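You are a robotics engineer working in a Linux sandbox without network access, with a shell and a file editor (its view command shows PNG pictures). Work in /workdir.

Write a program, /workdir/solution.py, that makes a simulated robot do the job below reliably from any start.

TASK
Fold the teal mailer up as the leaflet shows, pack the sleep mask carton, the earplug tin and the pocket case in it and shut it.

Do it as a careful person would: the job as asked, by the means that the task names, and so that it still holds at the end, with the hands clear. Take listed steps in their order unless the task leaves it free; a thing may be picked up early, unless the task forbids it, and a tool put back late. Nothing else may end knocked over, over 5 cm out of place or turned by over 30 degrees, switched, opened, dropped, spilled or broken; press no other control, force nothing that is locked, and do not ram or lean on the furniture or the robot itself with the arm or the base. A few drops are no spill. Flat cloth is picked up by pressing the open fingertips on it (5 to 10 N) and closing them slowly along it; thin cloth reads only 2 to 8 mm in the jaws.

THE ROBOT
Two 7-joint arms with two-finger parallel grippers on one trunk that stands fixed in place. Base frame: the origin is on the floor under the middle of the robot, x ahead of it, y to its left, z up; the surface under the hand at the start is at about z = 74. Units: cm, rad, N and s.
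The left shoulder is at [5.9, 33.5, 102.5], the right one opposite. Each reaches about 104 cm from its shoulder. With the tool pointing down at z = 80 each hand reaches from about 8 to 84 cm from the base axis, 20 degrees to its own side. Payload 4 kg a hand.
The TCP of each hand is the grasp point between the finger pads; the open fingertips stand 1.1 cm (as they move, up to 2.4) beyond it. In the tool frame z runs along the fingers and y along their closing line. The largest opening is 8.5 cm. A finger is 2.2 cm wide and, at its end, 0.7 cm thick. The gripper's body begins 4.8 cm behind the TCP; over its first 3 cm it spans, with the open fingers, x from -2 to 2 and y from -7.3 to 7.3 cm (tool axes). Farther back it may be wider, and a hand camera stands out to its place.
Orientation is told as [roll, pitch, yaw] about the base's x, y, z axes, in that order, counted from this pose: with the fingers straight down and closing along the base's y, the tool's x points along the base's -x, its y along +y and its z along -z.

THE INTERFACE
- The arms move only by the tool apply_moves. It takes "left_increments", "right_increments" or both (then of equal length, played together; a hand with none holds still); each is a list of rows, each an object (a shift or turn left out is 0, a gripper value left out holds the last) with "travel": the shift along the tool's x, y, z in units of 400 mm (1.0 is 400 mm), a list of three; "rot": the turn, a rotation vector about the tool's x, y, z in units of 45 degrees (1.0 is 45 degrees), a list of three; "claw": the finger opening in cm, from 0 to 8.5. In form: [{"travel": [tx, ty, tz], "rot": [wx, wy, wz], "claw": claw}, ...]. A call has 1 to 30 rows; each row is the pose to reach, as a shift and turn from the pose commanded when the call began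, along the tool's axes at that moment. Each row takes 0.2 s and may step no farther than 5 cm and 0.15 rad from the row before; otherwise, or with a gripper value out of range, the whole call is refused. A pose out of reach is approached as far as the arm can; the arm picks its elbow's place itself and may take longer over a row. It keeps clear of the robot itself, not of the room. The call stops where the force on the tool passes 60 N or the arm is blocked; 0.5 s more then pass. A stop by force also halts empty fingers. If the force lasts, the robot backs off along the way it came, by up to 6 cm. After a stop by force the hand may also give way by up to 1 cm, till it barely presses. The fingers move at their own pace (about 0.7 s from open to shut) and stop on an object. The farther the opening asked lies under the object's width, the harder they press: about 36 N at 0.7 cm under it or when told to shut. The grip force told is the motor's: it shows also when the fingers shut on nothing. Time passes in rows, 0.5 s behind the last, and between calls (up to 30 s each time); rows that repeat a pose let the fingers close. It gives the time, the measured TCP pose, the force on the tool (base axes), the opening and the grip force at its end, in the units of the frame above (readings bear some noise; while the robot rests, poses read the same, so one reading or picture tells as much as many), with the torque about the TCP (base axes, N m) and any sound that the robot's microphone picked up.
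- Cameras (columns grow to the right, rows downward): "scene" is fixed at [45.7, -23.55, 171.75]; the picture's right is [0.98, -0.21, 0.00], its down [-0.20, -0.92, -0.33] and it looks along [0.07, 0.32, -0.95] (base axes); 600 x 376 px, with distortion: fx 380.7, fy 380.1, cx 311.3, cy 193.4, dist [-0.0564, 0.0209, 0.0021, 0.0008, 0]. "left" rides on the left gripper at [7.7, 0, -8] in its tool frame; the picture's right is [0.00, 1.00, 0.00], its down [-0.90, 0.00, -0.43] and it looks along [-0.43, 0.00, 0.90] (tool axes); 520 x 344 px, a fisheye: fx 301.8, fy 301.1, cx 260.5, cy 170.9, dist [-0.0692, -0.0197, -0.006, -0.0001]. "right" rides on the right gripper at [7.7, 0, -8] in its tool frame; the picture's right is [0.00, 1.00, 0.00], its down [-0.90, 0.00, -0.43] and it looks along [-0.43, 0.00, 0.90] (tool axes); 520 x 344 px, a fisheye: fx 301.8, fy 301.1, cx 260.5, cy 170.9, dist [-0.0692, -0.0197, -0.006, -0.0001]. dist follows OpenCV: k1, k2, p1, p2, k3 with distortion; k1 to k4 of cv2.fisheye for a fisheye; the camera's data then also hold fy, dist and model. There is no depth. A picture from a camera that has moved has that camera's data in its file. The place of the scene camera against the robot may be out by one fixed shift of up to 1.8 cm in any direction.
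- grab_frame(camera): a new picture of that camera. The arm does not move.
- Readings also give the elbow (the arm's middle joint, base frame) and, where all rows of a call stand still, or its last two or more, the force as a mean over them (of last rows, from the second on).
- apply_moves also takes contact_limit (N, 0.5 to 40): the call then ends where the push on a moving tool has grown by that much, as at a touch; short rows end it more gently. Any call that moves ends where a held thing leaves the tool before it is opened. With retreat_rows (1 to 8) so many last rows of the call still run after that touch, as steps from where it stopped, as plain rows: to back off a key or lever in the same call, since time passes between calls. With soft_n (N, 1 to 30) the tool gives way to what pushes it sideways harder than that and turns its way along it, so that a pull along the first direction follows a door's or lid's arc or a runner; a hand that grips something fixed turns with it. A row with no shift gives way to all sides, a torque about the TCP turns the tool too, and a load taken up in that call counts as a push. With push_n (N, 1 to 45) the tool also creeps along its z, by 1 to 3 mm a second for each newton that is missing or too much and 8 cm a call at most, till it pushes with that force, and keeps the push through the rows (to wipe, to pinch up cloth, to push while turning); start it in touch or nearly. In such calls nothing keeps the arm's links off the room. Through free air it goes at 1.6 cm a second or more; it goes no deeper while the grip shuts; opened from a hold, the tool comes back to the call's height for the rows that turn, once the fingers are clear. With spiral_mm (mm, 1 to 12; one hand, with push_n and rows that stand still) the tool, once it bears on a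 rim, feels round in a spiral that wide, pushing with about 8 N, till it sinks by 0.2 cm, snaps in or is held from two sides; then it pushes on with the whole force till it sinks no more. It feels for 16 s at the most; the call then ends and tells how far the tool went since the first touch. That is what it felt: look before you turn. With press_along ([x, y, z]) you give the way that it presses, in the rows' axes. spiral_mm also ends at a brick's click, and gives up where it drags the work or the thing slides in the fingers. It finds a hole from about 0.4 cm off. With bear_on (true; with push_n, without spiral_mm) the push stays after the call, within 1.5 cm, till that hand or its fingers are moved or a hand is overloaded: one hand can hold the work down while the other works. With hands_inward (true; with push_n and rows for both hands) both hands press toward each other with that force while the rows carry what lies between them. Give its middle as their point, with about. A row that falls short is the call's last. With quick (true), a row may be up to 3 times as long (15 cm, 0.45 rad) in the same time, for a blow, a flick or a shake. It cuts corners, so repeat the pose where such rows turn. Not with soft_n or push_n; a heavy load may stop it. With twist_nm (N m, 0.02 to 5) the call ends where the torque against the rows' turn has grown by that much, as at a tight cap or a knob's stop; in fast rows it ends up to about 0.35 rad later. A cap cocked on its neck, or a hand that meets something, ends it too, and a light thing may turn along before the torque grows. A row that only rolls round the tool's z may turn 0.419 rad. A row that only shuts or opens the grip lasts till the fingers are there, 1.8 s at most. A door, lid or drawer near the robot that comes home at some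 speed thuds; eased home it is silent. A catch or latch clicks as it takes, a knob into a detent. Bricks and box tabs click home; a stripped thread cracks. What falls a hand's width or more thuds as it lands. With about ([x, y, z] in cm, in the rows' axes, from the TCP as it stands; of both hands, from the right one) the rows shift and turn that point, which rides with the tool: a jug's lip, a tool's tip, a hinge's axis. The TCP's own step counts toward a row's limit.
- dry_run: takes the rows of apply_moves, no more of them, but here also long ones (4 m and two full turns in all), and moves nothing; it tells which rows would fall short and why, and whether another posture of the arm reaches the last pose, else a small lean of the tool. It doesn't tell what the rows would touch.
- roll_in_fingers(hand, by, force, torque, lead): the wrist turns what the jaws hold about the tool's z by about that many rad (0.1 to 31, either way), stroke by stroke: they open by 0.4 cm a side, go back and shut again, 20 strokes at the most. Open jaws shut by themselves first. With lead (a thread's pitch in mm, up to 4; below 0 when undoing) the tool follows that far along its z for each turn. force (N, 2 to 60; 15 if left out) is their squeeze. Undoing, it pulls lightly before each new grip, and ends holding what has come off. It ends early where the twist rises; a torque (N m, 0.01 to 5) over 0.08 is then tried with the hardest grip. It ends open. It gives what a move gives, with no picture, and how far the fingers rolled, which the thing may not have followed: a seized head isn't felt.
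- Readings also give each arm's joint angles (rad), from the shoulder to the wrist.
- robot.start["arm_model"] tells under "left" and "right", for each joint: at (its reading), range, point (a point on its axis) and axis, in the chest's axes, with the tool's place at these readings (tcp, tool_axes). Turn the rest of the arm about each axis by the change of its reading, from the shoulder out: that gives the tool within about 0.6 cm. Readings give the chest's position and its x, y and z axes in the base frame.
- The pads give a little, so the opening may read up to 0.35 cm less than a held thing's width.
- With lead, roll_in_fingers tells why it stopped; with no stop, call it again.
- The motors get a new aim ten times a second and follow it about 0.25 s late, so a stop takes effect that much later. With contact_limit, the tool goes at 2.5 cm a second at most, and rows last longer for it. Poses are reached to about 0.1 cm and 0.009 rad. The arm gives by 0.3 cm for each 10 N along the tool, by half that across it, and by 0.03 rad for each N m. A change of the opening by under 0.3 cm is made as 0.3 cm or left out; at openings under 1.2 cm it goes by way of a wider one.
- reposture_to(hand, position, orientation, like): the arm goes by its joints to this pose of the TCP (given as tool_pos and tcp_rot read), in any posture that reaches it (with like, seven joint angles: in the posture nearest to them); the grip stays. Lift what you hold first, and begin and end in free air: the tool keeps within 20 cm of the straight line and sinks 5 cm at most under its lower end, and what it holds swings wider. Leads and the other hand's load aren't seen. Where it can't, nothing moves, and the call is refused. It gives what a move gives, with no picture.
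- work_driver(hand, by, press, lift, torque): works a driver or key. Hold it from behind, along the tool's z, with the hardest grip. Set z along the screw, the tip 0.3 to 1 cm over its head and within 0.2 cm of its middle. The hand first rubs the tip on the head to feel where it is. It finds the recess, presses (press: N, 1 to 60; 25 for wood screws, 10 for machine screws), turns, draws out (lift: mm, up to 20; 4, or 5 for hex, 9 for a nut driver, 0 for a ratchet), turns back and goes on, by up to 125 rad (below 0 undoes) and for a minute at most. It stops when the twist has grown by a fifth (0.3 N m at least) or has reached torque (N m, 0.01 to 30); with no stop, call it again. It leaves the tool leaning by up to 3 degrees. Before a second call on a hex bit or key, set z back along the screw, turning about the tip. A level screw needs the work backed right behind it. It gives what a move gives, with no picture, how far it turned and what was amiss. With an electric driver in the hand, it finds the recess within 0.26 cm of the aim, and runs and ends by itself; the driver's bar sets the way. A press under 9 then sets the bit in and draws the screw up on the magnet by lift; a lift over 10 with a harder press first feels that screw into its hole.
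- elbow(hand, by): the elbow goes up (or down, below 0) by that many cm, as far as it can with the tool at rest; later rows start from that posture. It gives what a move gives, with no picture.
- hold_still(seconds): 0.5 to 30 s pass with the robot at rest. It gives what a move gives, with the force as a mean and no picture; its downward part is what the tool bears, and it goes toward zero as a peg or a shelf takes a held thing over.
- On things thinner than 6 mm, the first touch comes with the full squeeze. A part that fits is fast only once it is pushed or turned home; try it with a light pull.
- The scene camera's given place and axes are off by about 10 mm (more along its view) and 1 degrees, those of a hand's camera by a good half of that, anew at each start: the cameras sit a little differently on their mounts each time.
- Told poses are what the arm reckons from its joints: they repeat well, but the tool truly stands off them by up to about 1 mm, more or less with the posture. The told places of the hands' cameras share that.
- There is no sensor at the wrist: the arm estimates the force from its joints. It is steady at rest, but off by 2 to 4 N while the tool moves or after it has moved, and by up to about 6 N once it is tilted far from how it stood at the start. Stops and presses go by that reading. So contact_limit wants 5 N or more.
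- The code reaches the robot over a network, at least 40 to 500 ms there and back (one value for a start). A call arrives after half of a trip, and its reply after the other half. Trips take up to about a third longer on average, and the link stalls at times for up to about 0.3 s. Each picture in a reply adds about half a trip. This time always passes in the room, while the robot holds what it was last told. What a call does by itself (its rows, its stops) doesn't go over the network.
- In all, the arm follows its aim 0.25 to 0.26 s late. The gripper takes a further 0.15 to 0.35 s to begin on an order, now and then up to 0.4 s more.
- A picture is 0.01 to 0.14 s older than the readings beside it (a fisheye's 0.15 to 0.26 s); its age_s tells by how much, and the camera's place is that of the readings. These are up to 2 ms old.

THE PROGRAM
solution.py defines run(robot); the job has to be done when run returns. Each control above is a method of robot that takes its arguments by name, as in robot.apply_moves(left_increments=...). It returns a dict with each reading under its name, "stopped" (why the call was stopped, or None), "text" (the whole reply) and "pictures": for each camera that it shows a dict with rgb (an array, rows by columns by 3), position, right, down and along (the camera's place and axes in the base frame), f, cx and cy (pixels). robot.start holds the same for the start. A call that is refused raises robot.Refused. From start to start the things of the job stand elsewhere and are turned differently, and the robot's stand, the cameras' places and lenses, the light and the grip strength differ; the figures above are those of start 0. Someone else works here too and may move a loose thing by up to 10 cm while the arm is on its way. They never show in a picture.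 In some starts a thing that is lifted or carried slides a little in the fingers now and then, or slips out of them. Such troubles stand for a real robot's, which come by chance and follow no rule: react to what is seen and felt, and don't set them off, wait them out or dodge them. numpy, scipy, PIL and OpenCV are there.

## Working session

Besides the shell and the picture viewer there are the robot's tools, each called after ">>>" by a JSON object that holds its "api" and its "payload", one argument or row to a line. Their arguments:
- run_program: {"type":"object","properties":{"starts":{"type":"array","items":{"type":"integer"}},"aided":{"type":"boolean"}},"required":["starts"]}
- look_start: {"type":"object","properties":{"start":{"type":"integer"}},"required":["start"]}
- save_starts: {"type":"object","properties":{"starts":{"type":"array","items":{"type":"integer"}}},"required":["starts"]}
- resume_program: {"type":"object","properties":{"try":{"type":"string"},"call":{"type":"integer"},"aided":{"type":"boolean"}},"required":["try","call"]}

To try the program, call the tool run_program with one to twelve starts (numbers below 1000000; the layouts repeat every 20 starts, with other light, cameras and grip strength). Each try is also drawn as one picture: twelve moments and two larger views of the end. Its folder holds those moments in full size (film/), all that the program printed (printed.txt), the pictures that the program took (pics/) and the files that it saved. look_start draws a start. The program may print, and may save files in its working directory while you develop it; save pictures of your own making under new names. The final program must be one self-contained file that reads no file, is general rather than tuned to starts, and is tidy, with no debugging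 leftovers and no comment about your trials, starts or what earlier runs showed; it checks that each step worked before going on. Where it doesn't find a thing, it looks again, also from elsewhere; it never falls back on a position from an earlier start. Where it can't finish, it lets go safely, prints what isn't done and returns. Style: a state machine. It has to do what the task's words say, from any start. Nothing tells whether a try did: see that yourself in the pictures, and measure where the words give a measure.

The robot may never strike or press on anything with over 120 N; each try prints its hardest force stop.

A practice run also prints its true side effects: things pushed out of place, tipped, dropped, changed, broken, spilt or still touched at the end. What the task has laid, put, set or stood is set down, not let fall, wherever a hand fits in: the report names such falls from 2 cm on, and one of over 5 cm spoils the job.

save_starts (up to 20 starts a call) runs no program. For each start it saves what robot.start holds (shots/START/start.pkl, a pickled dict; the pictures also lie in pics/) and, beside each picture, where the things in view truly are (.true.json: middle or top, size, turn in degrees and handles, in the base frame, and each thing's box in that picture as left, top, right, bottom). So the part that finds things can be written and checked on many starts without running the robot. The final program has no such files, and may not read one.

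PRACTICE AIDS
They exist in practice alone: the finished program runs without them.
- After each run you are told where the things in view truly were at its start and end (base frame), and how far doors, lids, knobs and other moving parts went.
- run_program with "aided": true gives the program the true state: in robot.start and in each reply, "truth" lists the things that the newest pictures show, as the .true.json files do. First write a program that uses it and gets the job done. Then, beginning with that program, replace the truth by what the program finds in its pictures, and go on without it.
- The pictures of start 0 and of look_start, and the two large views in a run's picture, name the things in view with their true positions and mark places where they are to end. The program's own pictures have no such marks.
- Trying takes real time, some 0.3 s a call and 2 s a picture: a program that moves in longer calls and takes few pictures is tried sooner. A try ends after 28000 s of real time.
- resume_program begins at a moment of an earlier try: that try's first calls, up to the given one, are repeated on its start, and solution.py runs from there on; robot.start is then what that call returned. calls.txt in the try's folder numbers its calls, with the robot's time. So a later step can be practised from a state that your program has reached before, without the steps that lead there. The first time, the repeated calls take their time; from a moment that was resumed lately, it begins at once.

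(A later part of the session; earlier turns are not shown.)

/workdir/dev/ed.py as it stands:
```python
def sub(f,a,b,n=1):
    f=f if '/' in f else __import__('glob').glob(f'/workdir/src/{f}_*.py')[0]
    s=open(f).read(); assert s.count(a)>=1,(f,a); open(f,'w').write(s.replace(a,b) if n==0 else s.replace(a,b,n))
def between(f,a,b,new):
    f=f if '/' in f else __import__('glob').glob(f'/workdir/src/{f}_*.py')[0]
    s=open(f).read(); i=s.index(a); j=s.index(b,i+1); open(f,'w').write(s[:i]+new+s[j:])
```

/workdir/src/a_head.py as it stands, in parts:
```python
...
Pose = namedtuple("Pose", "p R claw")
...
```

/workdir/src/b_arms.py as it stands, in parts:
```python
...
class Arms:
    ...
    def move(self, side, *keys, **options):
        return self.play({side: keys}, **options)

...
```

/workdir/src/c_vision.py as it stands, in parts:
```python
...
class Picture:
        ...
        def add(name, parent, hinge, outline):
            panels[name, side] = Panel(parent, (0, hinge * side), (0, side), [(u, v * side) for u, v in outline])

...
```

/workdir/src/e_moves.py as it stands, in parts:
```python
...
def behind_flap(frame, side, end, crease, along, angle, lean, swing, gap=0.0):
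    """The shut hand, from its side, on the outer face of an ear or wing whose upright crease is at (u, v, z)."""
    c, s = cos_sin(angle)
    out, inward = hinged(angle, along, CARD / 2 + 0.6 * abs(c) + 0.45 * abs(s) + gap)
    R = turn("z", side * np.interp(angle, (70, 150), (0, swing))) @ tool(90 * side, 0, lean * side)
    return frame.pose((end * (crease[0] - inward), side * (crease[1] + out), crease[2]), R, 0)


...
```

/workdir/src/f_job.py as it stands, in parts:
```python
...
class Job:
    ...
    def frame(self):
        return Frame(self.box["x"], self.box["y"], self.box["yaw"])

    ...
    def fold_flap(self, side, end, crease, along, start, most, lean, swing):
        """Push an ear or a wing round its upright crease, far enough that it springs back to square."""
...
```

```bash
cd /workdir; cat src/f_job.py
```

```text
# ---------------------------------------------------------------- the state machine

EARS = [(name, side) for side in HAND for name in ("back ear", "front ear")]


class Job:
    """Each state does one step, checks it and returns the name of the next state."""

    TRIES = 4

    def __init__(self, robot):
        self.robot, self.arms = robot, Arms(robot)
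        self.errors = {side: np.zeros(6) for side in HAND}
        self.box, self.edge, self.tray = flat_blank(), None, None
        self.rolled = set()

    def run(self, state="survey"):
        troubles = {}
        while state:
            try:
                state = self.step(state)
            except (Trouble, self.robot.Refused) as trouble:
                troubles[state] = troubles.get(state, 0) + 1
                print(f"{state}: {trouble}")
                self.let_go()
                if troubles[state] == self.TRIES:
                    print(f"Not done: {state} and all that follows it.")
                    return

    def step(self, state):
        return getattr(self, state)()

    def let_go(self):
        arms = self.arms
        arms.goal = dict(arms.base)
        arms.play({side: [arms.shift(side, -0.7 * arms.goal[side].R[:, 2], max(4.0, arms.opening(side)))] for side in HAND})
        arms.play({side: [arms.shift(side, -9 * arms.goal[side].R[:, 2])] for side in HAND})
        arms.rest(*HAND)

    # ------------------------------------------------------------ looking

    @property
    def frame(self):
        return Frame(self.box["x"], self.box["y"], self.box["yaw"])

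    def shoot(self, side):
        reply = self.robot.grab_frame(camera=HAND[side])
        return Picture(side, reply["pictures"][HAND[side]], self.errors[side])

    def look(self, spans=None, sides=HAND, target=(2, 0, 5)):
        """Photograph the mailer with the free hands and measure its place and the angles in `spans`."""
        arms = self.arms
        arms.play({side: arms.way_home(side)[:1] + [view(side, self.frame.world(target), 35 * side, 34, -10, 30 * side)]
                   for side in sides})
        self.measure([self.shoot(side) for side in sides], spans or {})

    def measure(self, pictures, spans):
        spans = {"x": 2.0, "y": 2.0, "yaw": 6.0, **spans}
        self.box, support = fit_edges(pictures, fit_outline(pictures, self.box, spans)[0], spans)
        return support

    def expect(self, key, low, high=180):
        if not low <= self.box[key] <= high:
            raise Trouble(f"{key} stands at {self.box[key]:.0f} degrees")

    # ------------------------------------------------------------ where the mailer has room

    def clear_of_tray(self, x, y, yaw):
        """The pose, moved to the left as far as the low parts of the mailer need to pass the tray."""
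        placed = place_panels({**self.box, "x": x, "y": y, "yaw": yaw})
        card = np.vstack([SAMPLES[name][0] @ R.T + t for name, (R, t) in placed.items()])
        gaps = self.tray[:, None] - card[card[:, 2] < TABLE + 3, :2]
        return vec(x, y + np.max(gaps[abs(gaps[..., 0]) < 1.0, 1] + 1.0, initial=0.0), yaw)

    def route(self, x, count=12):
        """Poses from where the mailer lies to its working place at that x, square to the robot."""
        start = vec(*(self.box[key] for key in POSE_KEYS))
        return np.array([start] + [self.clear_of_tray(*pose)
                                   for pose in np.linspace(start, self.clear_of_tray(x, 14.0, 0.0), count)[1:]])

    # ------------------------------------------------------------ moves that several states share

    def press(self, side, point, R, depth, claw=0, slide=0.0):
        """Come down on a flat panel and hold it to the table."""
        at = open_tips(claw)
        low = vec(*point, CARD + 1.1 * abs(R[2, 0]) + (claw / 2 + 0.45) * abs(R[2, 1]))
        self.arms.move(side, self.frame.pose(low + 9 * UP, R, claw, at), self.frame.pose(low + UP, R, claw, at))
        self.arms.move(side, self.frame.pose(low, R, claw, at),
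                       self.frame.pose(low + (slide, 0, -depth), R, claw, at), step=0.5)
        if self.arms.force(side)[2] < 8:
            raise Trouble("the hand does not bear on the card")

    def unpress(self, side):
        self.arms.move(side, self.arms.shift(side, 2.5 * UP), step=0.7)

    def pinch(self, side):
        if not 0.12 < self.arms.grip(side, 0) < 0.75:
            raise Trouble("no card between the jaws")

    def take_front_wall(self, side):
        """Pinch the front wall and hold it upright."""
        forward = 3.5 * cos_sin(self.box["front"])[0]
        self.arms.move(side, *[on_front_wall(self.frame, side, 90, z, 6, forward) for z in (19, 4)],
                       on_front_wall(self.frame, side, claw=6))
        self.pinch(side)
        self.box["front"] = 90

    def leave_front_wall(self, side):
        self.arms.grip(side, 4)
        self.arms.move(side, on_front_wall(self.frame, side, along=13))
        self.box["front"] = 84

    def slide_to_working_place(self, side):
        """Draw the box over the table by its front wall, which that hand holds."""
        route = self.route(max(45.0, self.edge + 15))
        self.arms.move(side, *[on_front_wall(Frame(*pose), side) for pose in route[1:]], step=1.5)
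        self.box.update(zip(POSE_KEYS, route[-1]))

    def fold_flap(self, side, end, crease, along, start, most, lean, swing):
        """Push an ear or a wing round its upright crease, far enough that it springs back to square."""
        def pose(angle, gap=0.0, by=(0, 0, 0)):
            p, R, claw = behind_flap(self.frame, side, end, crease, along, angle, lean, swing, gap)
            return Pose(p + self.frame.axes @ by, R, claw)

        self.arms.move(side, pose(start, 1.8, (0, 3 * side, 7)), pose(start, 1.8, (0, 3 * side, 1)), pose(start, 1.8),
                       *map(pose, sweep(start, most, 12)), step=3)
        self.arms.move(side, *map(pose, sweep(most - 15, 50, 20)), pose(50, 0, (0, 3 * side, 4)))

    # ------------------------------------------------------------ states

    def survey(self):
        """Find the mailer, learn from it how the hand cameras truly sit, and find the table's edge."""
        arms = self.arms
        for side in HAND:
            arms.move(side, arms.shift(side, vec(-4, 0, max(0.0, 106 - arms.goal[side].p[2])), 8.5))
            arms.settle_posture(side)
        arms.play({side: [Pose(vec(33, 24 * side + 4, 110), tool(10 * side), 8.5)] for side in HAND})
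        pictures = [self.shoot(side) for side in HAND]
        box = find_mailer(pictures, self.box)
        if box is None:
            raise Trouble("the mailer is not in sight")
        self.box = box
        for side in HAND:
            arms.rest(-side)
            for twist, ahead in ((10, 0), (90, 0), (175, -5)):
                arms.move(side, view(side, self.frame.world((5, 0, 0)), twist * side, 38, ahead))
                pictures.append(self.shoot(side))
        self.box, support = fit_edges(pictures, self.box, {"x": 3, "y": 3, "yaw": 5}, self.errors, (16, 12, 8, 5, 3, 3))
        self.edge = find_table_edge(pictures)
        self.pictures = pictures
        if np.concatenate(list(support.values())).mean() < 0.7 or self.edge is None:
            raise Trouble("the pictures do not agree")
        return "find_tray"

    def square_up(self):
        """Slide the flat blank, under a fingertip of each hand, until its lid points away from the robot."""
        arms = self.arms
        for _ in range(8):
            self.look(target=(5, 0, 0))
            self.box["yaw"] = wrap(self.box["yaw"])
            route = self.route(self.edge + 15.3)
            change = route - route[0]
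            if np.all(abs(change[-1]) < (0.8, 1.2, 4)):
                return "raise_front_wall"
            route = route[0] + 1.15 * change[np.all(abs(change) < (12, 12, 36), axis=1)]
            ears = [vec(8.5 * a, 10.8 * b, 0) for a in (1, -1) for b in (1, -1)]
            ear = max(ears, key=lambda e: (turn("z", route[:, 2].mean()) @ e)[1])

            def tips(poses, z):
                def tip(side, place):
                    return within_reach(side, place, lambda ahead, left: Frame().pose(
                        place - TABLE * UP, tool(45 * side, ahead, left), 0))

                return {side: [tip(side, Frame(*pose).world(side * ear + z * UP)) for pose in poses] for side in HAND}

            arms.play(tips(route[:1], 9))
            arms.play(tips(route[:1], 1.2))
            arms.play(tips(route[:1], -0.2), step=0.4)
            arms.play(tips(route, -0.2), step=1.0)
            arms.play(tips(route[-1:], 2), step=0.7)
            self.box.update(zip(POSE_KEYS, route[0] + 0.85 * (route[-1] - route[0])))
        raise Trouble("the blank does not follow the fingers")

    def raise_front_wall(self):
        """The left hand pins the floor; the right one works its fingertips under the front wall and lifts it."""
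        arms = self.arms
        arms.play({LEFT: [self.frame.pose((6, 5, 20), tool(180, 30, 10), 0)],
                   RIGHT: [view(RIGHT, self.frame.world((-8, 0, 0)), -20, 27, 0, -20)]})
        self.press(LEFT, (2.5, 2), tool(180, 30, 10), 1.4, slide=-0.7)
        self.measure([self.shoot(RIGHT)], {})
        frame, edge = self.frame, 6.25
        arms.move(RIGHT, *[on_front_edge(frame, (edge + 1, z), (edge + 1.5, z)) for z in (9, 0.5)])
        arms.move(RIGHT, on_front_edge(frame, (edge + 1, -0.25), (edge + 1.5, -0.25)), step=0.3)
        z, r = frame.local(arms.point(RIGHT, open_tips(8.5, -1.1)))[2] - 0.03, edge - 0.6
        arms.move(RIGHT, on_front_edge(frame, (edge + 1, z), (edge + 1.5, z)),
                  on_front_edge(frame, (r, z - 0.1), (r + 0.5, z)), step=0.4)
        arms.move(RIGHT, on_front_edge(frame, (r - 0.1, z + 1), (r + 0.5, z)),
                  on_front_edge(frame, (r + 0.5, z + 1), (r - 0.1, z)),
                  on_front_edge(frame, (r + 0.4, z + 0.6), (r - 0.2, z + 0.6)), pace=0.04)

        def carrying(angle):
            c, s = cos_sin(angle)
            tip = (np.interp(angle, (60, 90), (r, 5.0)) * c,
                   np.interp(angle, (60, 90), (edge, 5.2)) * s - np.interp(angle, (22, 60, 90), (1.1, 1.2, 0)))
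            return on_front_edge(frame, tip, tip, np.interp(angle, (15, 70), (0, 10)))

        arms.move(RIGHT, *map(carrying, sweep(22, 118, 10)), step=0.8)
        arms.move(RIGHT, *[on_front_edge(frame, tip, tip, 10) for tip in ((3, 6), (edge, 8))], step=2)
        arms.move(RIGHT, frame.pose((-8, -18, 18), tool(-20, 0, -20), 8.5))
        self.unpress(LEFT)
        self.box["front"] = 50
        self.look({"front": 50})
        self.expect("front", 35)
        return "raise_back_wall"

    def raise_back_wall(self):
        """Crease the front wall, lift the blank by it so that a finger gets under the lid, and fold the back wall."""
        arms, frame = self.arms, self.frame
        waiting = behind_back_wall(frame, 39, -19)
        arms.move(RIGHT, waiting._replace(p=waiting.p + 8 * UP), waiting)
        self.take_front_wall(LEFT)
        arms.move(LEFT, *[on_front_wall(frame, LEFT, a) for a in sweep(90, 141, 5)])
        arms.move(LEFT, *[on_front_wall(frame, LEFT, a) for a in sweep(132, 90, 8)])
        down, tilt = arms.goal[LEFT], turn(frame.axes[:, 0], -12)
        arms.move(LEFT, Pose(down.p + 14 * UP, tilt @ down.R, None), step=2, carrying=True)
        arms.move(RIGHT, behind_back_wall(frame, 39), step=2.5)
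        arms.move(LEFT, down._replace(p=down.p + 6 * UP), down, step=1.5)
        self.leave_front_wall(LEFT)
        lean = roomy_lean(lambda lean: frame.pose((-1.5, 1, 0), tool(270, -12, lean)))
        self.press(LEFT, (-1.5, 1), tool(270, -12, lean), 0.8)
        self.peek("pinned")
        arms.move(RIGHT, *[behind_back_wall(frame, a) for a in sweep(39, 105)])
        self.peek("105")
        arms.move(RIGHT, *[behind_back_wall(frame, a) for a in sweep(97, 39)])
        self.peek("back")
        self.unpress(LEFT)
        self.box.update(front=74, back=45)
        self.look({"front": 15, "back": 30}, [LEFT])
        self.expect("back", 25)
        frame = self.frame
        arms.move(LEFT, frame.pose((0, 18.5, 16), tool(270, 0, 15)))
        self.press(LEFT, (0, 18.5), tool(270, 0, 15), 1.1, claw=8)
        self.peek("flap")
        arms.move(RIGHT, *[behind_back_wall(frame, a) for a in sweep(42, 157, 6)], step=1.5)
        self.peek("over")
        arms.move(RIGHT, *[behind_back_wall(frame, a) for a in sweep(150, 45, 10)], behind_back_wall(frame, 45, -19), step=2)
        self.unpress(LEFT)
        self.box.update(front=72, back=62)
        self.box["wing", RIGHT] = 12
        self.look({"front": 20, "back": 50, "lid": 10, ("wing", RIGHT): 15})
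        self.expect("back", 50)
        return "fold_left_ears"

    def fold_ears(self, side):
        """One hand holds the front wall upright while the other folds the two ears on its side."""
        self.arms.rest(side)
        self.take_front_wall(-side)
        self.slide_to_working_place(-side)
        self.look({"back": 10}, [side])
        room = (WRIST_LIMIT - side * self.box["y"] - 17) / 33.4 if side == LEFT else 1
        lean = np.degrees(np.arcsin(np.clip(room, 0.7, 0.9)))
        self.arms.move(side, self.frame.pose((3, 15 * side, 22), tool(90 * side, 0, 35 * side), 0))
        self.fold_flap(side, 1, (HALF_U + 0.3, EAR_V, 3.0), 3.6, 0, 168, lean, 18 + 0.6 * (65 - lean))
        self.fold_flap(side, -1, (HALF_U, EAR_V, 3.0), 3.6, 0, 162, lean, 0)
        ears = [ear for ear in EARS if ear[1] == side]
        self.box.update({ear: 80 for ear in ears})
        self.look({"back": 10, **{ear: 80 for ear in ears}}, [side])
        for ear in ears:
            self.expect(ear, 60)

    def fold_left_ears(self):
        self.fold_ears(LEFT)
        self.leave_front_wall(RIGHT)
        self.look({"front": 10, "back": 10})
        return "fold_right_ears"

    def fold_right_ears(self):
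        self.fold_ears(RIGHT)
        return "roll_right_side"

    def roll_side(self, side):
        """With the other hand on the front wall: raise a side flap, roll it over the ears and press its tabs home."""
        arms, frame, holder = self.arms, self.frame, -side
        down, under = arms.goal[holder], under_side_flap(frame, side, 24)
        pivot = frame.world((0, holder * HALF_V, 0))
        tipped = [Pose(pivot + R @ (down.p - pivot), R @ down.R, None)
                  for R in (turn(frame.axes[:, 0], side * angle) for angle in sweep(0, 18, 3))]
        outside = under._replace(p=under.p - 4 * under.R[:, 2])
        arms.move(side, outside._replace(p=outside.p + 13 * UP), outside)
        arms.move(holder, *tipped)
        self.peek("tipped")
        arms.move(side, under, step=1.5)
        arms.move(holder, *tipped[::-1])
        self.peek("down")
        arms.move(side, *[under_side_flap(frame, side, a) for a in sweep(24, 82, 6)], step=2)
        self.peek("up")
        arms.move(side, *[rolling(frame, side, *tip) for tip in ((8.2, 10.6), (6.5, 9.8), (5.2, 8.4), (4.7, 6.4))], step=1)
        self.peek("half")
        self.leave_front_wall(holder)
        if not self.rolled:
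            lean_back = 90 - self.box["back"]
            arms.move(holder, frame.pose((-2, 11 * holder, 16), tool(270 * holder, -30, 8 * holder), 0),
                      on_back_ear(frame, holder, lean_back, 1.5))
            arms.move(holder, on_back_ear(frame, holder, lean_back, -0.4),
                      *[on_back_ear(frame, holder, d, -0.7) for d in sweep(lean_back - 2, -2, 3)], step=0.5)
            self.peek("ear")
        arms.move(side, rolling(frame, side, 4.7, 5), rolling(frame, side, 4.7, 3.5), step=1)
        self.peek("3.5")
        for opening, z in ((3, 2.3), (2.4, 2.3), (1.9, 2.35), (1.5, 2.3), (1.2, 2.3), (0, 2.3)):
            arms.move(side, astride_roll(frame, side, opening, z), step=0.5)
            self.peek(f"o{opening}")
        for _ in range(8):
            if arms.opening(side) < 1.3:
                break
            arms.note(self.robot.hold_still(seconds=2))
            self.peek("wait")
        arms.move(side, Pose(*astride_roll(frame, side, 1, 2.3)[:2], 3))
        arms.move(side, arms.shift(side, 7 * UP))
        clicks = arms.clicks
        arms.move(side, frame.pose((0, side * 8.2, 8), tool(0), 0))
        arms.move(side, frame.pose((0, side * 8.2, 4.8), tool(0)), step=0.3)
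        self.peek(f"pressed {arms.clicks - clicks}")
        self.unpress(side)
        if not self.rolled:
            self.unpress(holder)
        self.rolled.add(side)
        self.box.update({"front": 89, "back": 89, ("outer", side): 90, ("strip", side): 80, ("inner", side): 99,
                         ("back ear", side): 90, ("front ear", side): 90})
        self.look({("outer", side): 20, ("inner", side): 30, "lid": 10})
        self.expect(("outer", side), 84)

    def roll_right_side(self):
        self.roll_side(RIGHT)
        return "roll_left_side"

    def roll_left_side(self):
        self.arms.rest(LEFT)
        self.take_front_wall(RIGHT)
        self.slide_to_working_place(RIGHT)
        self.look({}, [LEFT])
        self.roll_side(LEFT)
        return "pack"

    def pack(self):
        return "fold_wings"

    def fold_wings(self):
        arms = self.arms
        for side in HAND:
            frame, wing = self.frame, ("wing", side)
            arms.move(side, frame.pose((6, 20 * side, 26), tool(90 * side, 0, 45 * side), 0))
            arms.move(-side, on_lid_edge(frame, -side, 13, 5), on_lid_edge(frame, -side, 0, 5))
            self.pinch(-side)
            self.fold_flap(side, 1, (HALF_U, LID_V, 13.0), 4.0, 0, 168, 65, 25)
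            arms.move(side, arms.shift(side, 8 * UP))
            arms.grip(-side, 5)
            arms.move(-side, on_lid_edge(frame, -side, 13, 5))
            self.box[wing] = 85
            self.look({wing: 60, "lid": 10})
            self.expect(wing, 75)
        return "shut_lid"

    def shut_lid(self):
        """The left hand holds the box down; the right one creases the tuck and steers it in behind the front wall."""
        arms, frame = self.arms, self.frame
        R = tool(180, 0, 60)

        def holding(v, z):
            return frame.pose((3.6, v, z), R, 0, (0, -0.7 * np.sign(R[2, 1]), 2.4))

        arms.move(LEFT, holding(16, 20), holding(16, 14), holding(10, 8.5), holding(8.6, 7.2))
        arms.move(LEFT, holding(8.6, 5.5), step=0.4)
        lid = self.box["lid"]
        arms.move(RIGHT, frame.pose((6, -22, 24), tool(-90, 0, -75), 4), frame.pose((6, -22, 22), tool(-180, 0, -85)),
                  on_tuck(frame, lid, 0, -14), on_tuck(frame, lid, 0))
        self.pinch(RIGHT)
        bends = ((lid, 0), (42, 15), (80, 10), (42, 45), (42, 97), (42, 52))
        arms.move(RIGHT, *[on_tuck(frame, *b) for pair in zip(bends, bends[1:]) for b in sweep(*pair, 6)[1:]])
        arms.grip(RIGHT, 4)
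        arms.move(RIGHT, on_tuck(frame, 42, 52, -18), frame.pose((-5, -18, 24), tool(-90, 0, -60), 8))
        self.peek("creased")
        arms.move(RIGHT, frame.pose((-4, -4, 23), tool(-90, 0, -20)), cage(frame, 43, 51, 4.8, 3, 3),
                  cage(frame, 43, 51, 4.8, 0.3, 0.6))
        bends = ((43, 51, 4.8, 0, 0.4), (58, 68, 4.8, 0, 0.4), (58, 82, 4.8, 0, 0.6), (51, 95, 4.8, 0, 0.6),
                 (45, 111, 4.8, 0, 0), (60, 110, 4.4, 0, 0), (70, 105, 3.2, 0, 0))
        for pair in zip(bends, bends[1:]):
            arms.move(RIGHT, *[cage(frame, *b) for b in sweep(*pair, 3)[1:]])
            self.peek(str(pair[1][:2]))
        arms.move(RIGHT, on_lid(frame, 70))
        arms.move(RIGHT, *[on_lid(frame, a) for a in (78, 85, 90, 93)], step=0.4)
        self.peek("shut")
        arms.move(RIGHT, on_lid(frame, 90, 8), step=0.6)
        self.unpress(LEFT)
        self.box.update(lid=88, tuck=90)
        self.look({"lid": 40})
        self.expect("lid", 84)
        arms.rest(*HAND)
```

```bash
cd /workdir; cat dev/harness.py dev/mk dev/lg dev/ed.py dev/vt.py dev/mock.py
```

```text
import json, traceback, pickle, glob, os, time
np.set_printoptions(precision=1,suppress=True,linewidth=200)
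def log(*a): open('log.txt','a').write(' '.join(str(x) for x in a)+'\n')
KEY={'front wall':'front','back wall':'back','lid':'lid','tuck flap':'tuck'}
for _s in HAND:
    for _a,_b in (('front ear','front ear'),('back ear','back ear'),('outer wall','outer'),('wall top','strip'),('inner wall','inner'),('lid wing','wing')):
        KEY[f'{HAND[_s]} {_a}']=(_b,_s)
def ab(k): return k[:2] if isinstance(k,str) else HAND[k[1]][0]+''.join(w[0] for w in k[0].split())
class Wrapped:
    def __init__(s,robot): s.r=robot; s.start=robot.start; s.Refused=robot.Refused; s.n=0; s.T={}; s.all={}; s.last=robot.start
    def __getattr__(s,name):
        def f(**kw):
            r=getattr(s.r,name)(**kw); s.n+=1; s.last=r
            for t in r.get('truth') or []:
                if name=='grab_frame': s.T[t['name'].replace('teal mailer ','')]=t
            s.all.update(s.T)
            ex=[l[:200] for l in r['text'].split('\n') if not l.startswith(('left_','right_','chest','clock','left joints','right joints'))]
            if ex and name!='grab_frame' and (r.get('stopped') or any('heard' in l or 'far as' in l for l in ex)): log('   !',s.n,ex)
            return r
        return f
class Dev(Job):
    def true_state(s):
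        T=s.robot.T; st={KEY[n]:t['now'] for n,t in T.items() if n in KEY}
        if 'teal mailer' in T: m=T['teal mailer']; st.update(x=m['centre'][0],y=m['centre'][1],yaw=wrap(m['yaw']+90))
        return st
    def hands(s):
        F=s.frame
        return ' '.join(f"|{HAND[h][0]}{F.local(s.arms.point(h))} F{(s.arms.force(h)@F.axes).round(0)} o{s.arms.opening(h):.2f}" for h in HAND if F.local(s.arms.point(h))[2]<22)
    def peek(s,tag,cams=None):
        if not PEEK or not any(s.state.startswith(p) for p in PEEK): return
        s.robot.T={}
        for c in cams or CAMS: s.robot.grab_frame(camera=c)
        t=s.true_state(); m=s.robot.T.get('teal mailer',{}); old=getattr(s,'seen',{})
        log(f'  {s.robot.n} {tag}',s.hands(),m.get('centre'),round(t.get('yaw',0)),'t',m.get('tilt'),' '.join(f'{ab(k)}{v:.0f}' for k,v in t.items() if k not in POSE_KEYS and abs(v-old.get(k,0))>1.5))
        s.seen={**old,**{k:v for k,v in t.items() if abs(v-old.get(k,0))>1.5}}
    def shoot(s,side):
        p=super().shoot(side); p.n=s.robot.n; return p
    def measure(s,pictures,spans,**kw):
        prior=dict(s.box); t0=time.time(); sup=super().measure(pictures,spans,**kw); t=s.true_state()
        rec=dict(pics=[(p.n,p.side) for p in pictures],prior=prior,spans=spans,errors=dict(s.errors),truth=t,state=s.state,fit=dict(s.box))
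        pickle.dump(rec,open(f'look{s.robot.n:04d}.pkl','wb'))
        sh=np.concatenate(list(sup.values())).mean()
        keys=[k for k in t if k not in POSE_KEYS and (k in spans or abs(t[k]-s.box[k])>8)]
        log(f'  {s.robot.n} look',np.array([s.box[k] for k in POSE_KEYS]),'err',np.array([s.box[k]-t.get(k,np.nan) for k in POSE_KEYS]),f'sup {sh:.2f}',' '.join(f'{ab(k)} {s.box[k]:.0f}/{t[k]:.0f}' for k in keys))
        s.seen={**getattr(s,'seen',{}),**t}
        if TRUTH: s.box.update(t)
        s.robot.T={}
        return sup
    def look(s,*a,**k):
        s.robot.T={}; return super().look(*a,**k)
    def find_tray(s):
        T=s.robot.all
        if 'earplug tin' not in T:
            s.arms.move(RIGHT,view(RIGHT,vec(50,-18,74),-10,42)); s.shoot(RIGHT)
        c=np.array(T['earplug tin']['centre'])
        s.arms.rest(LEFT)
        for tw,ah,lf in ((-10,-12,0),(-90,0,22),(-170,0,0)):
            s.arms.move(RIGHT,view(RIGHT,c,tw,30,ah,lf)); s.shoot(RIGHT)
        json.dump({k:v for k,v in T.items() if k in ('earplug tin','pocket case','sleep mask carton','order tray')},open('things.json','w'))
        t=T['order tray']; F=Frame(*t['centre'][:2],t['yaw'])
        s.tray=F.world([(7*a,12*b,0) for k in np.linspace(-1,1,25) for a,b in ((k,1),(k,-1),(1,k),(-1,k))])[:,:2]
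        log('  edge',s.edge,'errors',s.errors[1],s.errors[-1])
        return 'square_up'
    def step(s,state):
        s.state=state; a=s.arms
        if 'clock' not in s.robot.last: a.note(s.robot.hold_still(seconds=0.5))
        keep={k:v for k,v in s.__dict__.items() if k not in ('robot','arms','pictures')}
        pickle.dump(dict(job=keep,arms=dict(base=a.base,goal=a.goal,clicks=a.clicks),n=s.robot.n,sig=sig(getattr(s.robot,'last',s.robot.start)),T=s.robot.all),open(f'ckpt{s.robot.n:04d}.pkl','wb'))
        log(f'{s.robot.n} == {state} t={a.reply["clock"]:.0f}')
        if state==STOP: return None
        try: return super().step(state)
        except (Trouble,s.robot.Refused) as e:
            log('  TROUBLE',s.robot.n,str(e)[:300],traceback.format_exc().split('\n')[-8:-2][0::2] if not isinstance(e,Trouble) or 'stands' not in str(e) else '',s.hands())
            if HALT:
                for c in ('scene','left','right'): s.robot.grab_frame(camera=c)
                return None
            raise
def sig(r): return (round(r['clock'],1),)+tuple(np.round(r['left_tool_pos']+r['right_tool_pos'],1))
class U(pickle.Unpickler):
    def find_class(s,m,n): return globals()[n] if n in ('Pose','Thing') else super().find_class(m,n)
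_dump=pickle.dump
def plain(o):
    if isinstance(o,Pose): return ('POSE',)+tuple(o)
    if isinstance(o,dict): return {k:plain(v) for k,v in o.items()}
    return o
def unplain(o):
    if isinstance(o,tuple) and len(o)==4 and isinstance(o[0],str) and o[0]=='POSE': return Pose(*o[1:])
    if isinstance(o,dict): return {k:unplain(v) for k,v in o.items()}
    return o
class pickle:
    import pickle as P
    dump=staticmethod(lambda o,f: _dump(plain(o),f))
    load=staticmethod(lambda f: unplain(pickle.P.load(f)))
def run(robot):
    try:
        job=Dev(Wrapped(robot)); state='survey'
        if robot.start['clock']>1:
            me=np.array(sig(robot.start)); best=None
            for f in sorted(glob.glob('/workdir/runs/*/ckpt*.pkl'))[::-1][:400]:
                c=pickle.load(open(f,'rb')); d=np.abs(np.array(c['sig'])-me); d=d[1:].max()+0.02*d[0]
                if best is None or d<best[0]: best=(d,c,f)
            d,c,f=best; log('resume',f,round(d,2))
            job.__dict__.update(c['job']); job.arms.__dict__.update(c['arms']); job.robot.n=c['n']; job.robot.all=c['T']; state=c['job']['state']
            for h in HAND:
                if np.array_equal(job.arms.base[h].p,job.arms.goal[h].p): job.arms.goal[h]=job.arms.base[h]
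        job.run(state); log(job.robot.n,'end',job.arms.reply['clock'])
    except Exception: log(traceback.format_exc()[-900:])
#!/bin/bash
# usage: mk 'PEEK=[..]; ...'
cd /workdir; cat src/[a-f]_*.py > solution.py
echo "TRUTH=True; HALT=True; STOP=None; PEEK=[]; CAMS=('scene','left','right'); $1" >> solution.py
cat dev/harness.py >> solution.py; [ -n "$2" ] && cat $2 >> solution.py
python3 -c "import ast;ast.parse(open('solution.py').read())"
#!/bin/bash
cd /workdir; for D in $(ls -d runs/* | tail -${1:-1}); do echo $D; cat $D/log.txt; tail -${2:-5} $D/printed.txt 2>/dev/null | cut -c1-250; done; date
def sub(f,a,b,n=1):
    f=f if '/' in f else __import__('glob').glob(f'/workdir/src/{f}_*.py')[0]
    s=open(f).read(); assert s.count(a)>=1,(f,a); open(f,'w').write(s.replace(a,b) if n==0 else s.replace(a,b,n))
def between(f,a,b,new):
    f=f if '/' in f else __import__('glob').glob(f'/workdir/src/{f}_*.py')[0]
    s=open(f).read(); i=s.index(a); j=s.index(b,i+1); open(f,'w').write(s[:i]+new+s[j:])
import sys,glob,json,time
exec(''.join(open(f'/workdir/src/{f}.py').read() for f in ('a_head','b_arms','c_vision')))
np.set_printoptions(precision=2,suppress=True,linewidth=200)
def loadpic(f,err=None):
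    d=json.load(open(f[:-4]+'.json')); d['rgb']=cv2.imread(f)[:,:,::-1]; s=1 if 'left' in f.split('/')[-1] else -1
    p=Picture(s,d,np.zeros(6) if err is None else np.array(err[s])); p.file=f; return p
def draw(p,state,edges=True):
    im=np.clip((p.rgb[:,:,::-1]/p.white)**0.8*215,0,255).astype('u1').copy(); pl=place_panels(state)
    for n,(R,t) in pl.items():
        P=outline_samples(n,0.35)[0]@R.T+t; v=~hidden(P,p.position,pl)
        for q in p.project(P[v]): cv2.circle(im,(int(round(q[0])),int(round(q[1]))),0,(0,0,255),-1)
    if edges:
        for n,face,px,ac,found in match_edges(p,pl,3):
            for q,f in zip(px,found): cv2.circle(im,(int(round(q[0])),int(round(q[1]))),1,(0,255,255) if f else (255,0,255),-1)
    cv2.putText(im,p.file.split('/')[-1][:-4],(4,14),0,0.5,(0,255,255),1)
    return im
def sheet(ims,cols,out='/tmp/m.png',sc=1):
    ims=list(ims)
    while len(ims)%cols: ims.append(np.zeros_like(ims[0]))
    im=np.vstack([np.hstack(ims[i:i+cols]) for i in range(0,len(ims),cols)])
    cv2.imwrite(out,im if sc==1 else cv2.resize(im,None,fx=sc,fy=sc,interpolation=cv2.INTER_AREA))
import sys,os
src=''.join(open(f).read() for f in sorted(__import__('glob').glob('/workdir/src/[a-f]_*.py')))
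exec(compile(src,'src','exec'))
class Mock:
    class Refused(Exception): pass
    def __init__(s):
        s.P={1:(vec(50,20,100),tool(0)),-1:(vec(50,-20,105),tool(0))}; s.o={1:8.5,-1:8.5}; s.t=0; s.n=0; s.start=s.reply(); s.trace=[]
    def reply(s):
        r=dict(stopped=None,text='',clock=s.t); s.n+=1
        for h,n in HAND.items():
            r[n+'_tool_pos']=list(s.P[h][0]); r[n+'_tcp_rot']=list(Rotation.from_matrix(s.P[h][1]@FINGERS_DOWN).as_euler('xyz')); r[n+'_opening']=max(s.o[h],0.27); r[n+'_force']=[0,0,15]
        return r
    def apply_moves(s,**kw):
        n=0; base=dict(s.P)
        for i in range(30):
            for h,nm in HAND.items():
                rows=kw.get(nm+'_increments')
                if not rows or i>=len(rows): continue
                assert len(rows)<=30; r=rows[i]; p,R=base[h]; n=i+1
                q=p+R@np.array(r['travel'])*40; Q=R@Rotation.from_rotvec(np.array(r['rot'])*np.pi/4).as_matrix()
                assert np.linalg.norm(q-s.P[h][0])<=5 and Rotation.from_matrix(s.P[h][1].T@Q).magnitude()<=0.15,(q-s.P[h][0],Rotation.from_matrix(s.P[h][1].T@Q).magnitude())
                s.P[h]=(q,Q); s.o[h]=r.get('claw',s.o[h])
            if n==i+1: s.trace.append((s.state,dict(s.P),dict(s.o)))
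        s.t+=0.2*n+0.7; return s.reply()
    def hold_still(s,seconds): s.t+=seconds; return s.reply()
class M(Job):
    def shoot(s,side): return None
    def measure(s,*a,**k): pass
    def peek(s,*a): pass
    def step(s,st): s.robot.state=st; print(st,s.robot.n,round(s.robot.t),end='; '); return super().step(st)
if __name__=='__main__':
  for x,y,yaw,edge,ty in ((41,30,4,19,4),(47,19,73,32,-12)):
    r=Mock(); j=M(r); j.box.update(x=x,y=y,yaw=yaw); j.edge=edge; j.tray=np.array([(a,ty) for a in np.arange(25,55.)])
    if hasattr(j,'things'): exec(open('/workdir/dev/mock_things.py').read())
    j.run('square_up'); print(r.n,r.t)
    W={}
    for st,P,o in r.trace:
        w={h:P[h][0]-31*P[h][1][:,2] for h in HAND}; a=W.setdefault(st,[])
        a.append([np.linalg.norm(w[1]-shoulder(1)),np.linalg.norm(w[-1]-shoulder(-1)),w[1][1],min(np.linalg.norm(P[1][0]-P[1][1][:,2]*a_-P[-1][0]+P[-1][1][:,2]*b_) for a_ in (6,12,20,31) for b_ in (6,12,20,31)),np.linalg.norm(w[-1]-shoulder(1))])
    for st,a in W.items():
        a=np.array(a); print(f'  {st:18s} reach L {a[:,0].min():.0f}-{a[:,0].max():.0f} R {a[:,1].min():.0f}-{a[:,1].max():.0f} wristY {a[:,2].max():.0f} hands {a[:,3].min():.0f} Rw-Ls {a[:,4].min():.0f}')
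```

```bash
cd /workdir; cat > /tmp/e.py <<'EOF'
exec(open('/workdir/dev/ed.py').read())
between('f','    def fold_flap(','        self.arms.move(side, pose(start, 1.8, (0, 3 * side, 7))','''    def fold_flap(self, side, end, crease, along, start, most, lean, swing, sag=0.0):
        """Push an ear or a wing round its upright crease, far enough that it springs back to square.

        `sag` tells how far outside the crease's place the flap begins, as its wall leans outward.
        """
        def pose(angle, gap=0.0, by=(0, 0, 0)):
            p, R, claw = behind_flap(self.frame, side, end, crease, along, angle, lean, swing, gap)
            return Pose(p + self.frame.axes @ np.add(by, (end * np.interp(angle, (50, 130), (sag, 0)), 0, 0)), R, claw)

''')
sub('f',"3.6, 0, 168, lean, 18 + 0.6 * (65 - lean))","3.6, 0, 168, lean, 18 + 0.6 * (65 - lean),\n                       3.0 / np.tan(np.radians(self.box[\"back\"])) - 0.3)")
EOF
python3 /tmp/e.py; dev/mk "PEEK=['roll']; STOP='pack'; CAMS=('scene','left','right')"; python3 dev/mock.py | tail -30; cat runs/059*/log.txt
```

```text
square_up 1 0; raise_front_wall 8 15; raise_back_wall 20 48; fold_left_ears 47 135; fold_right_ears 61 176; roll_right_side 73 218; roll_left_side 98 268; pack 124 316; fold_wings 124 316; shut_lid 142 358; 164 424.2999999999998
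  square_up          reach L 37-55 R 45-61 wristY 58 hands 27 Rw-Ls 26
  raise_front_wall   reach L 38-55 R 43-66 wristY 55 hands 13 Rw-Ls 16
  raise_back_wall    reach L 26-50 R 38-54 wristY 55 hands 14 Rw-Ls 44
  fold_left_ears     reach L 36-59 R 43-55 wristY 65 hands 19 Rw-Ls 37
  fold_right_ears    reach L 35-45 R 35-54 wristY 55 hands 20 Rw-Ls 53
  roll_right_side    reach L 28-45 R 40-69 wristY 55 hands 15 Rw-Ls 42
  roll_left_side     reach L 41-51 R 37-53 wristY 64 hands 16 Rw-Ls 45
  fold_wings         reach L 32-55 R 33-58 wristY 59 hands 22 Rw-Ls 59
  shut_lid           reach L 41-50 R 34-63 wristY 59 hands 17 Rw-Ls 33
square_up 1 0; raise_front_wall 20 40; raise_back_wall 32 74; fold_left_ears 59 159; fold_right_ears 73 199; roll_right_side 85 240; roll_left_side 110 289; pack 136 337; fold_wings 136 337; shut_lid 154 380; 176 445.8999999999995
  square_up          reach L 34-59 R 46-65 wristY 52 hands 27 Rw-Ls 45
  raise_front_wall   reach L 43-68 R 43-59 wristY 42 hands 13 Rw-Ls 32
  raise_back_wall    reach L 34-63 R 45-60 wristY 42 hands 19 Rw-Ls 63
  fold_left_ears     reach L 40-58 R 43-49 wristY 59 hands 21 Rw-Ls 55
  fold_right_ears    reach L 36-43 R 33-52 wristY 42 hands 20 Rw-Ls 63
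  roll_right_side    reach L 28-43 R 41-64 wristY 42 hands 15 Rw-Ls 50
  roll_left_side     reach L 43-52 R 39-49 wristY 64 hands 16 Rw-Ls 55
  fold_wings         reach L 34-57 R 35-60 wristY 59 hands 22 Rw-Ls 60
  shut_lid           reach L 43-52 R 36-64 wristY 59 hands 17 Rw-Ls 34
resume /workdir/runs/058_start6/ckpt0058.pkl 0.0
58 == raise_back_wall t=127
  74 pinned |l[-1.1  1.1  0.8] F[ 4.  2. 26.] o0.00 |r[13.4 -5.1  4.6] F[  2.  -6. -11.] o0.00 [38.3, 25.2, 74.4] 1 t 3 fr66 rbe31 ba45
  78 105 |l[-1.3  1.   0.7] F[-0.  2. 22.] o0.00 |r[ 5.  -5.   8.3] F[ 8. -2. -1.] o0.00 [38.2, 25.2, 74.2] 0 t 0 fr62 ba107 rbe12 li5 ro-2
  82 back |l[-1.3  1.   0.6] F[ 1.  2. 21.] o0.00 |r[13.5 -5.2  4.8] F[ 2. -6. -1.] o0.00 [38.2, 25.2, 74.1] 0 t 0 rbe19 li1 ba56 ro0
  86 look [37.5 26.  -3.2] err [-0.   0.1 -0.2] sup 0.80 rbe 0/14 ba 50/49
  93 flap |l[ 0.1 18.3 -0.8] F[-0. -2. 26.] o8.52 |r[13.4 -4.7  4.7] F[ 3. -4. -7.] o0.00 [37.5, 26.0, 74.2] -3 t 0 
  97 over |l[ 0.1 18.4 -0.8] F[-0. -2. 25.] o8.52 |r[ 1.6 -5.   4.2] F[11. -5. 12.] o0.00 [37.3, 26.0, 74.1] -4 t 0 rbe-13 ba144 lbe-13
   ! 99 ['stopped in row 4 (left hand): the held thing left the tool; the commanded pose is now the measured one']
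  104 look [37.2 26.  -4.1] err [ 0.  -0.  -0.1] sup 0.89 rw 2/1 li 1/1 rbe 14/-2
105 == fold_left_ears t=224
  111 look [45.  26.4  0.1] err [-0.  -0.1  0.1] sup 0.80 ba 67/68
  118 look [45.  26.5  0.2] err [-0.1 -0.   0.2] sup 0.78 lfe 81/82 ba 58/57 lbe 81/78
  123 look [45.2 26.4  0.3] err [ 0.1 -0.1  0.3] sup 0.84 
124 == fold_right_ears t=270
  131 look [45.  26.6 -0.2] err [-0.1  0.2 -0.2] sup 0.69 ba 59/60
  138 look [45.1 26.5 -0.2] err [-0.   0.1 -0.2] sup 0.72 rfe 82/83 ba 59/59 rbe 83/81
139 == roll_right_side t=316
  145 under |l[-5.8  4.2 11.9] F[-1. 19.  6.] o0.32 |r[  0.6 -20.5   3.1] F[  8. -18.  -5.] o0.00 [43.3, 27.8, 78.7] -1 t 43 fr48 ro6
  149 down |l[-5.7  3.4  3.2] F[3. 1. 5.] o0.27 |r[ -0.  -19.5   3.4] F[-0. -2. -4.] o0.00 [45.2, 26.7, 74.2] 0 t 0 fr90 ro1
  153 up |l[-5.7  3.4  3.2] F[4. 0. 5.] o0.27 |r[  0.  -14.2  10.7] F[ 0. -4. -2.] o5.00 [45.1, 26.7, 74.2] 0 t 0 
  157 half |l[-5.7  3.4  3.2] F[4. 0. 5.] o0.27 |r[-0.  -7.5  6.1] F[ 2. -3.  0.] o5.00 [45.1, 26.7, 74.2] 0 t 0 
  164 ear |l[3.9 8.8 6.1] F[ 4.  1. 14.] o0.00 |r[ 0.  -7.5  6.2] F[ 2. -2. -1.] o5.00 [45.5, 26.5, 74.4] 2 t 1 ba92
  168 3.5 |l[3.9 8.8 6.1] F[ 3.  0. 14.] o0.00 |r[-0.  -7.5  3.3] F[ 0. -2. -1.] o5.00 [45.5, 26.5, 74.3] 2 t 1 fr72
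  172 o3 |l[3.9 8.7 6.1] F[ 3.  0. 14.] o0.00 |r[ 0.  -7.4  2.3] F[ 1. -3. -1.] o2.99 [45.5, 26.5, 74.3] 2 t 1 rbe84
  176 o2.4 |l[3.9 8.8 6.1] F[ 3.  1. 14.] o0.00 |r[-0.  -7.8  2.4] F[ 0. -2. -1.] o2.40 [45.5, 26.5, 74.3] 2 t 1 
  180 o1.9 |l[3.9 8.8 6.1] F[ 3.  1. 14.] o0.00 |r[-0.  -8.   2.5] F[ 1. -1. -2.] o1.92 [45.5, 26.5, 74.3] 2 t 1 
  184 o1.5 |l[3.9 8.8 6.1] F[ 3.  1. 14.] o0.00 |r[ 0.  -8.2  2.3] F[ 0. -1. -0.] o1.51 [45.5, 26.5, 74.3] 2 t 1 
  188 o1.2 |l[3.9 8.8 6.1] F[ 3.  1. 14.] o0.00 |r[ 0.  -8.4  2.3] F[ 1. -1. -1.] o1.24 [45.5, 26.5, 74.3] 2 t 1 
  192 o0 |l[3.9 8.8 6.1] F[ 3.  1. 14.] o0.00 |r[-0.  -8.5  2.4] F[ 1. -0. -1.] o0.32 [45.5, 26.5, 74.3] 2 t 1 rfe88 rbe88
  199 pressed 0 |l[3.9 8.8 6.1] F[ 3.  1. 14.] o0.00 |r[ 0.  -8.2  4.8] F[ 2. -2.  0.] o0.00 [45.5, 26.5, 74.3] 2 t 1 rfe82 rbe81
  205 look [46.4 26.3  5. ] err [ 0.9 -0.2  3. ] sup 0.29 li -17/-0 rbe 90/81 ro 66/0
  TROUBLE 205 ('outer', -1) stands at 0 degrees  
208 end 384.9src:182: UserWarning: Gimbal lock detected. Setting third angle to zero since it is not possible to uniquely determine all angles.
```

>>> {"api": "resume_program", "payload": {
  "try": "059_start6",
  "call": 105,
  "aided": true
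}}

```text
start 6: the program ran to its end; ended at 387 s after 104 calls; force stops 0; side effects: none; picture: runs/061_start6/film.png
truly, at the start (base frame, cm): teal mailer middle [41.0, 30.4, 74.1], turned -86.0 degrees; sleep mask carton middle [46.2, -4.3, 75.3], turned -78.0 degrees; teal mailer inside top [41.4, 30.4, 74.3], turned -86.0 degrees; earplug tin middle [38.8, -5.6, 75.3], turned -90.0 degrees; pocket case middle [32.0, -7.1, 75.3], turned -74.0 degrees; teal mailer left lid wing middle [57.8, 41.5, 74.1], turned to 0.0 degrees (shut 90.0, open 0.0); teal mailer lid middle [58.4, 31.5, 74.1], turned to -0.0 degrees (shut 90.0, open 0.0); order tray middle [39.3, -5.5, 74.5], turned -80.0 degrees; teal mailer left back ear middle [48.9, 41.9, 74.1], turned to 0.0 degrees (shut 90.0, open 0.0); teal mailer back wall middle [49.8, 30.9, 74.1], turned to -0.0 degrees (shut 90.0, open 0.0); teal mailer tuck flap middle [66.6, 32.0, 74.1], turned to -0.0 degrees (shut 90.0, open 0.0); teal mailer left outer wall middle [40.2, 42.3, 74.1], turned to -0.0 degrees (shut 90.0, open 0.0); teal mailer right inner wall middle [42.2, 11.5, 74.1], turned to 0.0 degrees (shut 90.0, open 0.0); teal mailer right lid wing middle [59.0, 21.5, 74.1], turned to 0.0 degrees (shut 90.0, open 0.0); teal mailer left wall top middle [40.0, 45.8, 74.1], turned to 0.0 degrees (shut 90.0, open 0.0); leaflet middle [82.3, 28.4, 87.3], turned -105.0 degrees
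truly, at the end (base frame, cm): teal mailer middle [44.9, 25.9, 74.1], turned -86.0 degrees; sleep mask carton middle [46.2, -4.3, 75.3], turned -78.0 degrees; teal mailer inside top [45.3, 25.9, 74.3], turned -86.0 degrees; earplug tin middle [38.8, -5.6, 75.3], turned -90.0 degrees; pocket case middle [32.0, -7.1, 75.3], turned -74.0 degrees; teal mailer left lid wing middle [53.2, 36.5, 85.5], turned to 0.3 degrees (shut 90.0, open 0.0); teal mailer right lid wing middle [54.6, 16.5, 85.5], turned to 1.2 degrees (shut 90.0, open 0.0); teal mailer tuck flap middle [56.3, 26.7, 93.4], turned to -0.3 degrees (shut 90.0, open 0.0); teal mailer right inner wall middle [45.6, 15.5, 80.9], turned to 71.5 degrees (shut 90.0, open 0.0); teal mailer right wall top middle [45.8, 12.8, 79.1], turned to 33.5 degrees (shut 90.0, open 0.0); teal mailer lid middle [53.9, 26.5, 85.5], turned to -0.1 degrees (shut 90.0, open 0.0); teal mailer right front ear middle [41.3, 16.9, 77.8], turned to 83.8 degrees (shut 90.0, open 0.0); teal mailer left front ear middle [40.1, 34.5, 77.8], turned to 81.2 degrees (shut 90.0, open 0.0); teal mailer left back ear middle [48.5, 35.6, 77.7], turned to 67.2 degrees (shut 90.0, open 0.0); teal mailer right back ear middle [49.7, 17.1, 77.7], turned to 74.8 degrees (shut 90.0, open 0.0); teal mailer right outer wall middle [45.7, 15.0, 76.5], turned to 47.5 degrees (shut 90.0, open 0.0)
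truly, parts that move: teal mailer left lid wing turns from 90 (shut) to 0 (open) degrees: 0 at the start, 0 to 0.3 on the way, 0.3 at the end; teal mailer lid turns from 90 (shut) to 0 (open) degrees: -0 at the start, -0.1 to 1.2 on the way, -0.1 at the end; teal mailer left back ear turns from 90 (shut) to 0 (open) degrees: 0 at the start, -4 to 149.5 on the way, 67.2 at the end; teal mailer back wall turns from 90 (shut) to 0 (open) degrees: -0 at the start, -0 to 80.4 on the way, 80.4 at the end; teal mailer tuck flap turns from 90 (shut) to 0 (open) degrees: -0 at the start, -0.4 to -0 on the way, -0.3 at the end; teal mailer left outer wall turns from 90 (shut) to 0 (open) degrees: -0 at the start, -0 to 17.7 on the way, 5.2 at the end; teal mailer right inner wall turns from 90 (shut) to 0 (open) degrees: 0 at the start, 0 to 123.1 on the way, 71.5 at the end; teal mailer right lid wing turns from 90 (shut) to 0 (open) degrees: 0 at the start, 0 to 1.4 on the way, 1.2 at the end
```

```bash
cd /workdir; dev/lg
```

```text
runs/061_start6
resume /workdir/runs/060_start6/ckpt0105.pkl 0.0
105 == fold_left_ears t=224
  111 look [45.  26.4  0. ] err [-0.  -0.1  0. ] sup 0.79 ba 67/68
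  118 look [45.  26.5  0.2] err [-0.1 -0.   0.2] sup 0.78 lfe 81/82 ba 62/62 lbe 83/76
  123 look [45.2 26.4  0.3] err [ 0.1 -0.1  0.3] sup 0.84 
124 == fold_right_ears t=270
  131 look [45.  26.4 -0. ] err [-0.1 -0.  -0. ] sup 0.70 ba 63/63
  138 look [45.  26.4 -0.1] err [-0.1 -0.  -0.1] sup 0.72 rfe 83/84 ba 64/64 rbe 80/75
139 == roll_right_side t=317
  144 tipped |l[-5.8  4.7  4.7] F[3. 0. 2.] o0.27 |r[ -0.1 -22.9   5.6] F[ 1. -4. -2.] o0.00 [45.0, 26.9, 76.9] 0 t 18 lo18
  149 down |l[-5.7  3.5  3.2] F[1. 2. 5.] o0.27 |r[ -0.  -19.6   3.3] F[ 1. -4. -3.] o0.00 [45.1, 26.5, 74.2] 0 t 0 ri7 rs8 ro17 lo5
  153 up |l[-5.7  3.5  3.2] F[2. 1. 5.] o0.27 |r[ -0.1 -14.2  10.6] F[ 1. -4.  0.] o4.96 [45.1, 26.5, 74.2] 0 t 0 ro77 rbe83 rfe89
  157 half |l[-5.7  3.5  3.2] F[2. 1. 3.] o0.27 |r[-0.  -7.5  6.3] F[ 1. -3.  2.] o5.03 [45.1, 26.6, 74.1] 0 t 0 rs60 ri34 ro90 rbe99
  164 ear |l[3.9 8.9 6.5] F[ 2.  2. 24.] o0.00 |r[-0.1 -7.6  6.2] F[ 3. -3.  1.] o4.96 [44.6, 26.2, 74.2] 5 t 0 lbe71 ro92 rfe100 rbe101 ba77
  168 3.5 |l[3.9 8.9 6.5] F[ 1.  2. 23.] o0.00 |r[-0.  -7.4  3.4] F[-0. -1.  2.] o5.00 [44.6, 26.2, 74.2] 5 t 0 rs55 ri78 rfe98 fr77 rbe98
  172 o3 |l[3.9 8.9 6.5] F[ 2.  2. 23.] o0.00 |r[ 0.  -7.5  3. ] F[-1. -6. 10.] o3.40 [44.6, 26.2, 74.1] 5 t 0 ri100 rs48 rfe95 rbe95
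  176 o2.4 |l[3.9 8.9 6.5] F[ 1.  2. 23.] o0.00 |r[ 0.1 -7.9  2.7] F[-0. -4.  8.] o2.84 [44.6, 26.2, 74.1] 5 t 0 ri108 ro89 rfe89 rbe89
  180 o1.9 |l[3.9 8.9 6.5] F[ 0.  2. 23.] o0.00 |r[ 0.  -8.   2.8] F[ 0. -2.  5.] o2.57 [44.6, 26.2, 74.1] 5 t 0 ri112 rs47
  184 o1.5 |l[3.8 8.9 6.5] F[-0.  2. 23.] o0.00 |r[ 0.  -8.1  2.7] F[ 2. -2.  6.] o2.24 [44.6, 26.2, 74.1] 5 t 0 ri114 rs48 fr79 ba79
  188 o1.2 |l[3.8 8.9 6.4] F[-1.  2. 23.] o0.00 |r[-0.  -8.3  2.7] F[ 1. -1.  4.] o1.96 [44.6, 26.2, 74.1] 4 t 0 rs52
  192 o0 |l[3.8 8.9 6.4] F[-1.  2. 22.] o0.00 |r[-0.2 -8.6  2.5] F[-0. -2.  2.] o1.09 [44.5, 26.2, 74.1] 3 t 0 ri122 rs57
   ! 196 ['stopped in row 7 (right hand): the held thing left the tool; the commanded pose is now the measured one']
  200 pressed 0 |l[3.8 8.9 6.3] F[-1.  2. 22.] o0.00 |r[-0.1 -7.1  7. ] F[-2.  2. 25.] o0.00 [44.9, 25.9, 74.1] 4 t 0 ri83 lbe63 rs33 rfe111 rbe83 ro56
  206 look [46.  25.9  6.1] err [ 1.1 -0.   2.1] sup 0.34 ri 136/72 rs 80/34 li -16/-0 lbe 76/67 rbe 90/75 ro 47/48
  TROUBLE 206 ('outer', -1) stands at 48 degrees  
209 end 385.6
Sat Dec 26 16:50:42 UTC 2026
```

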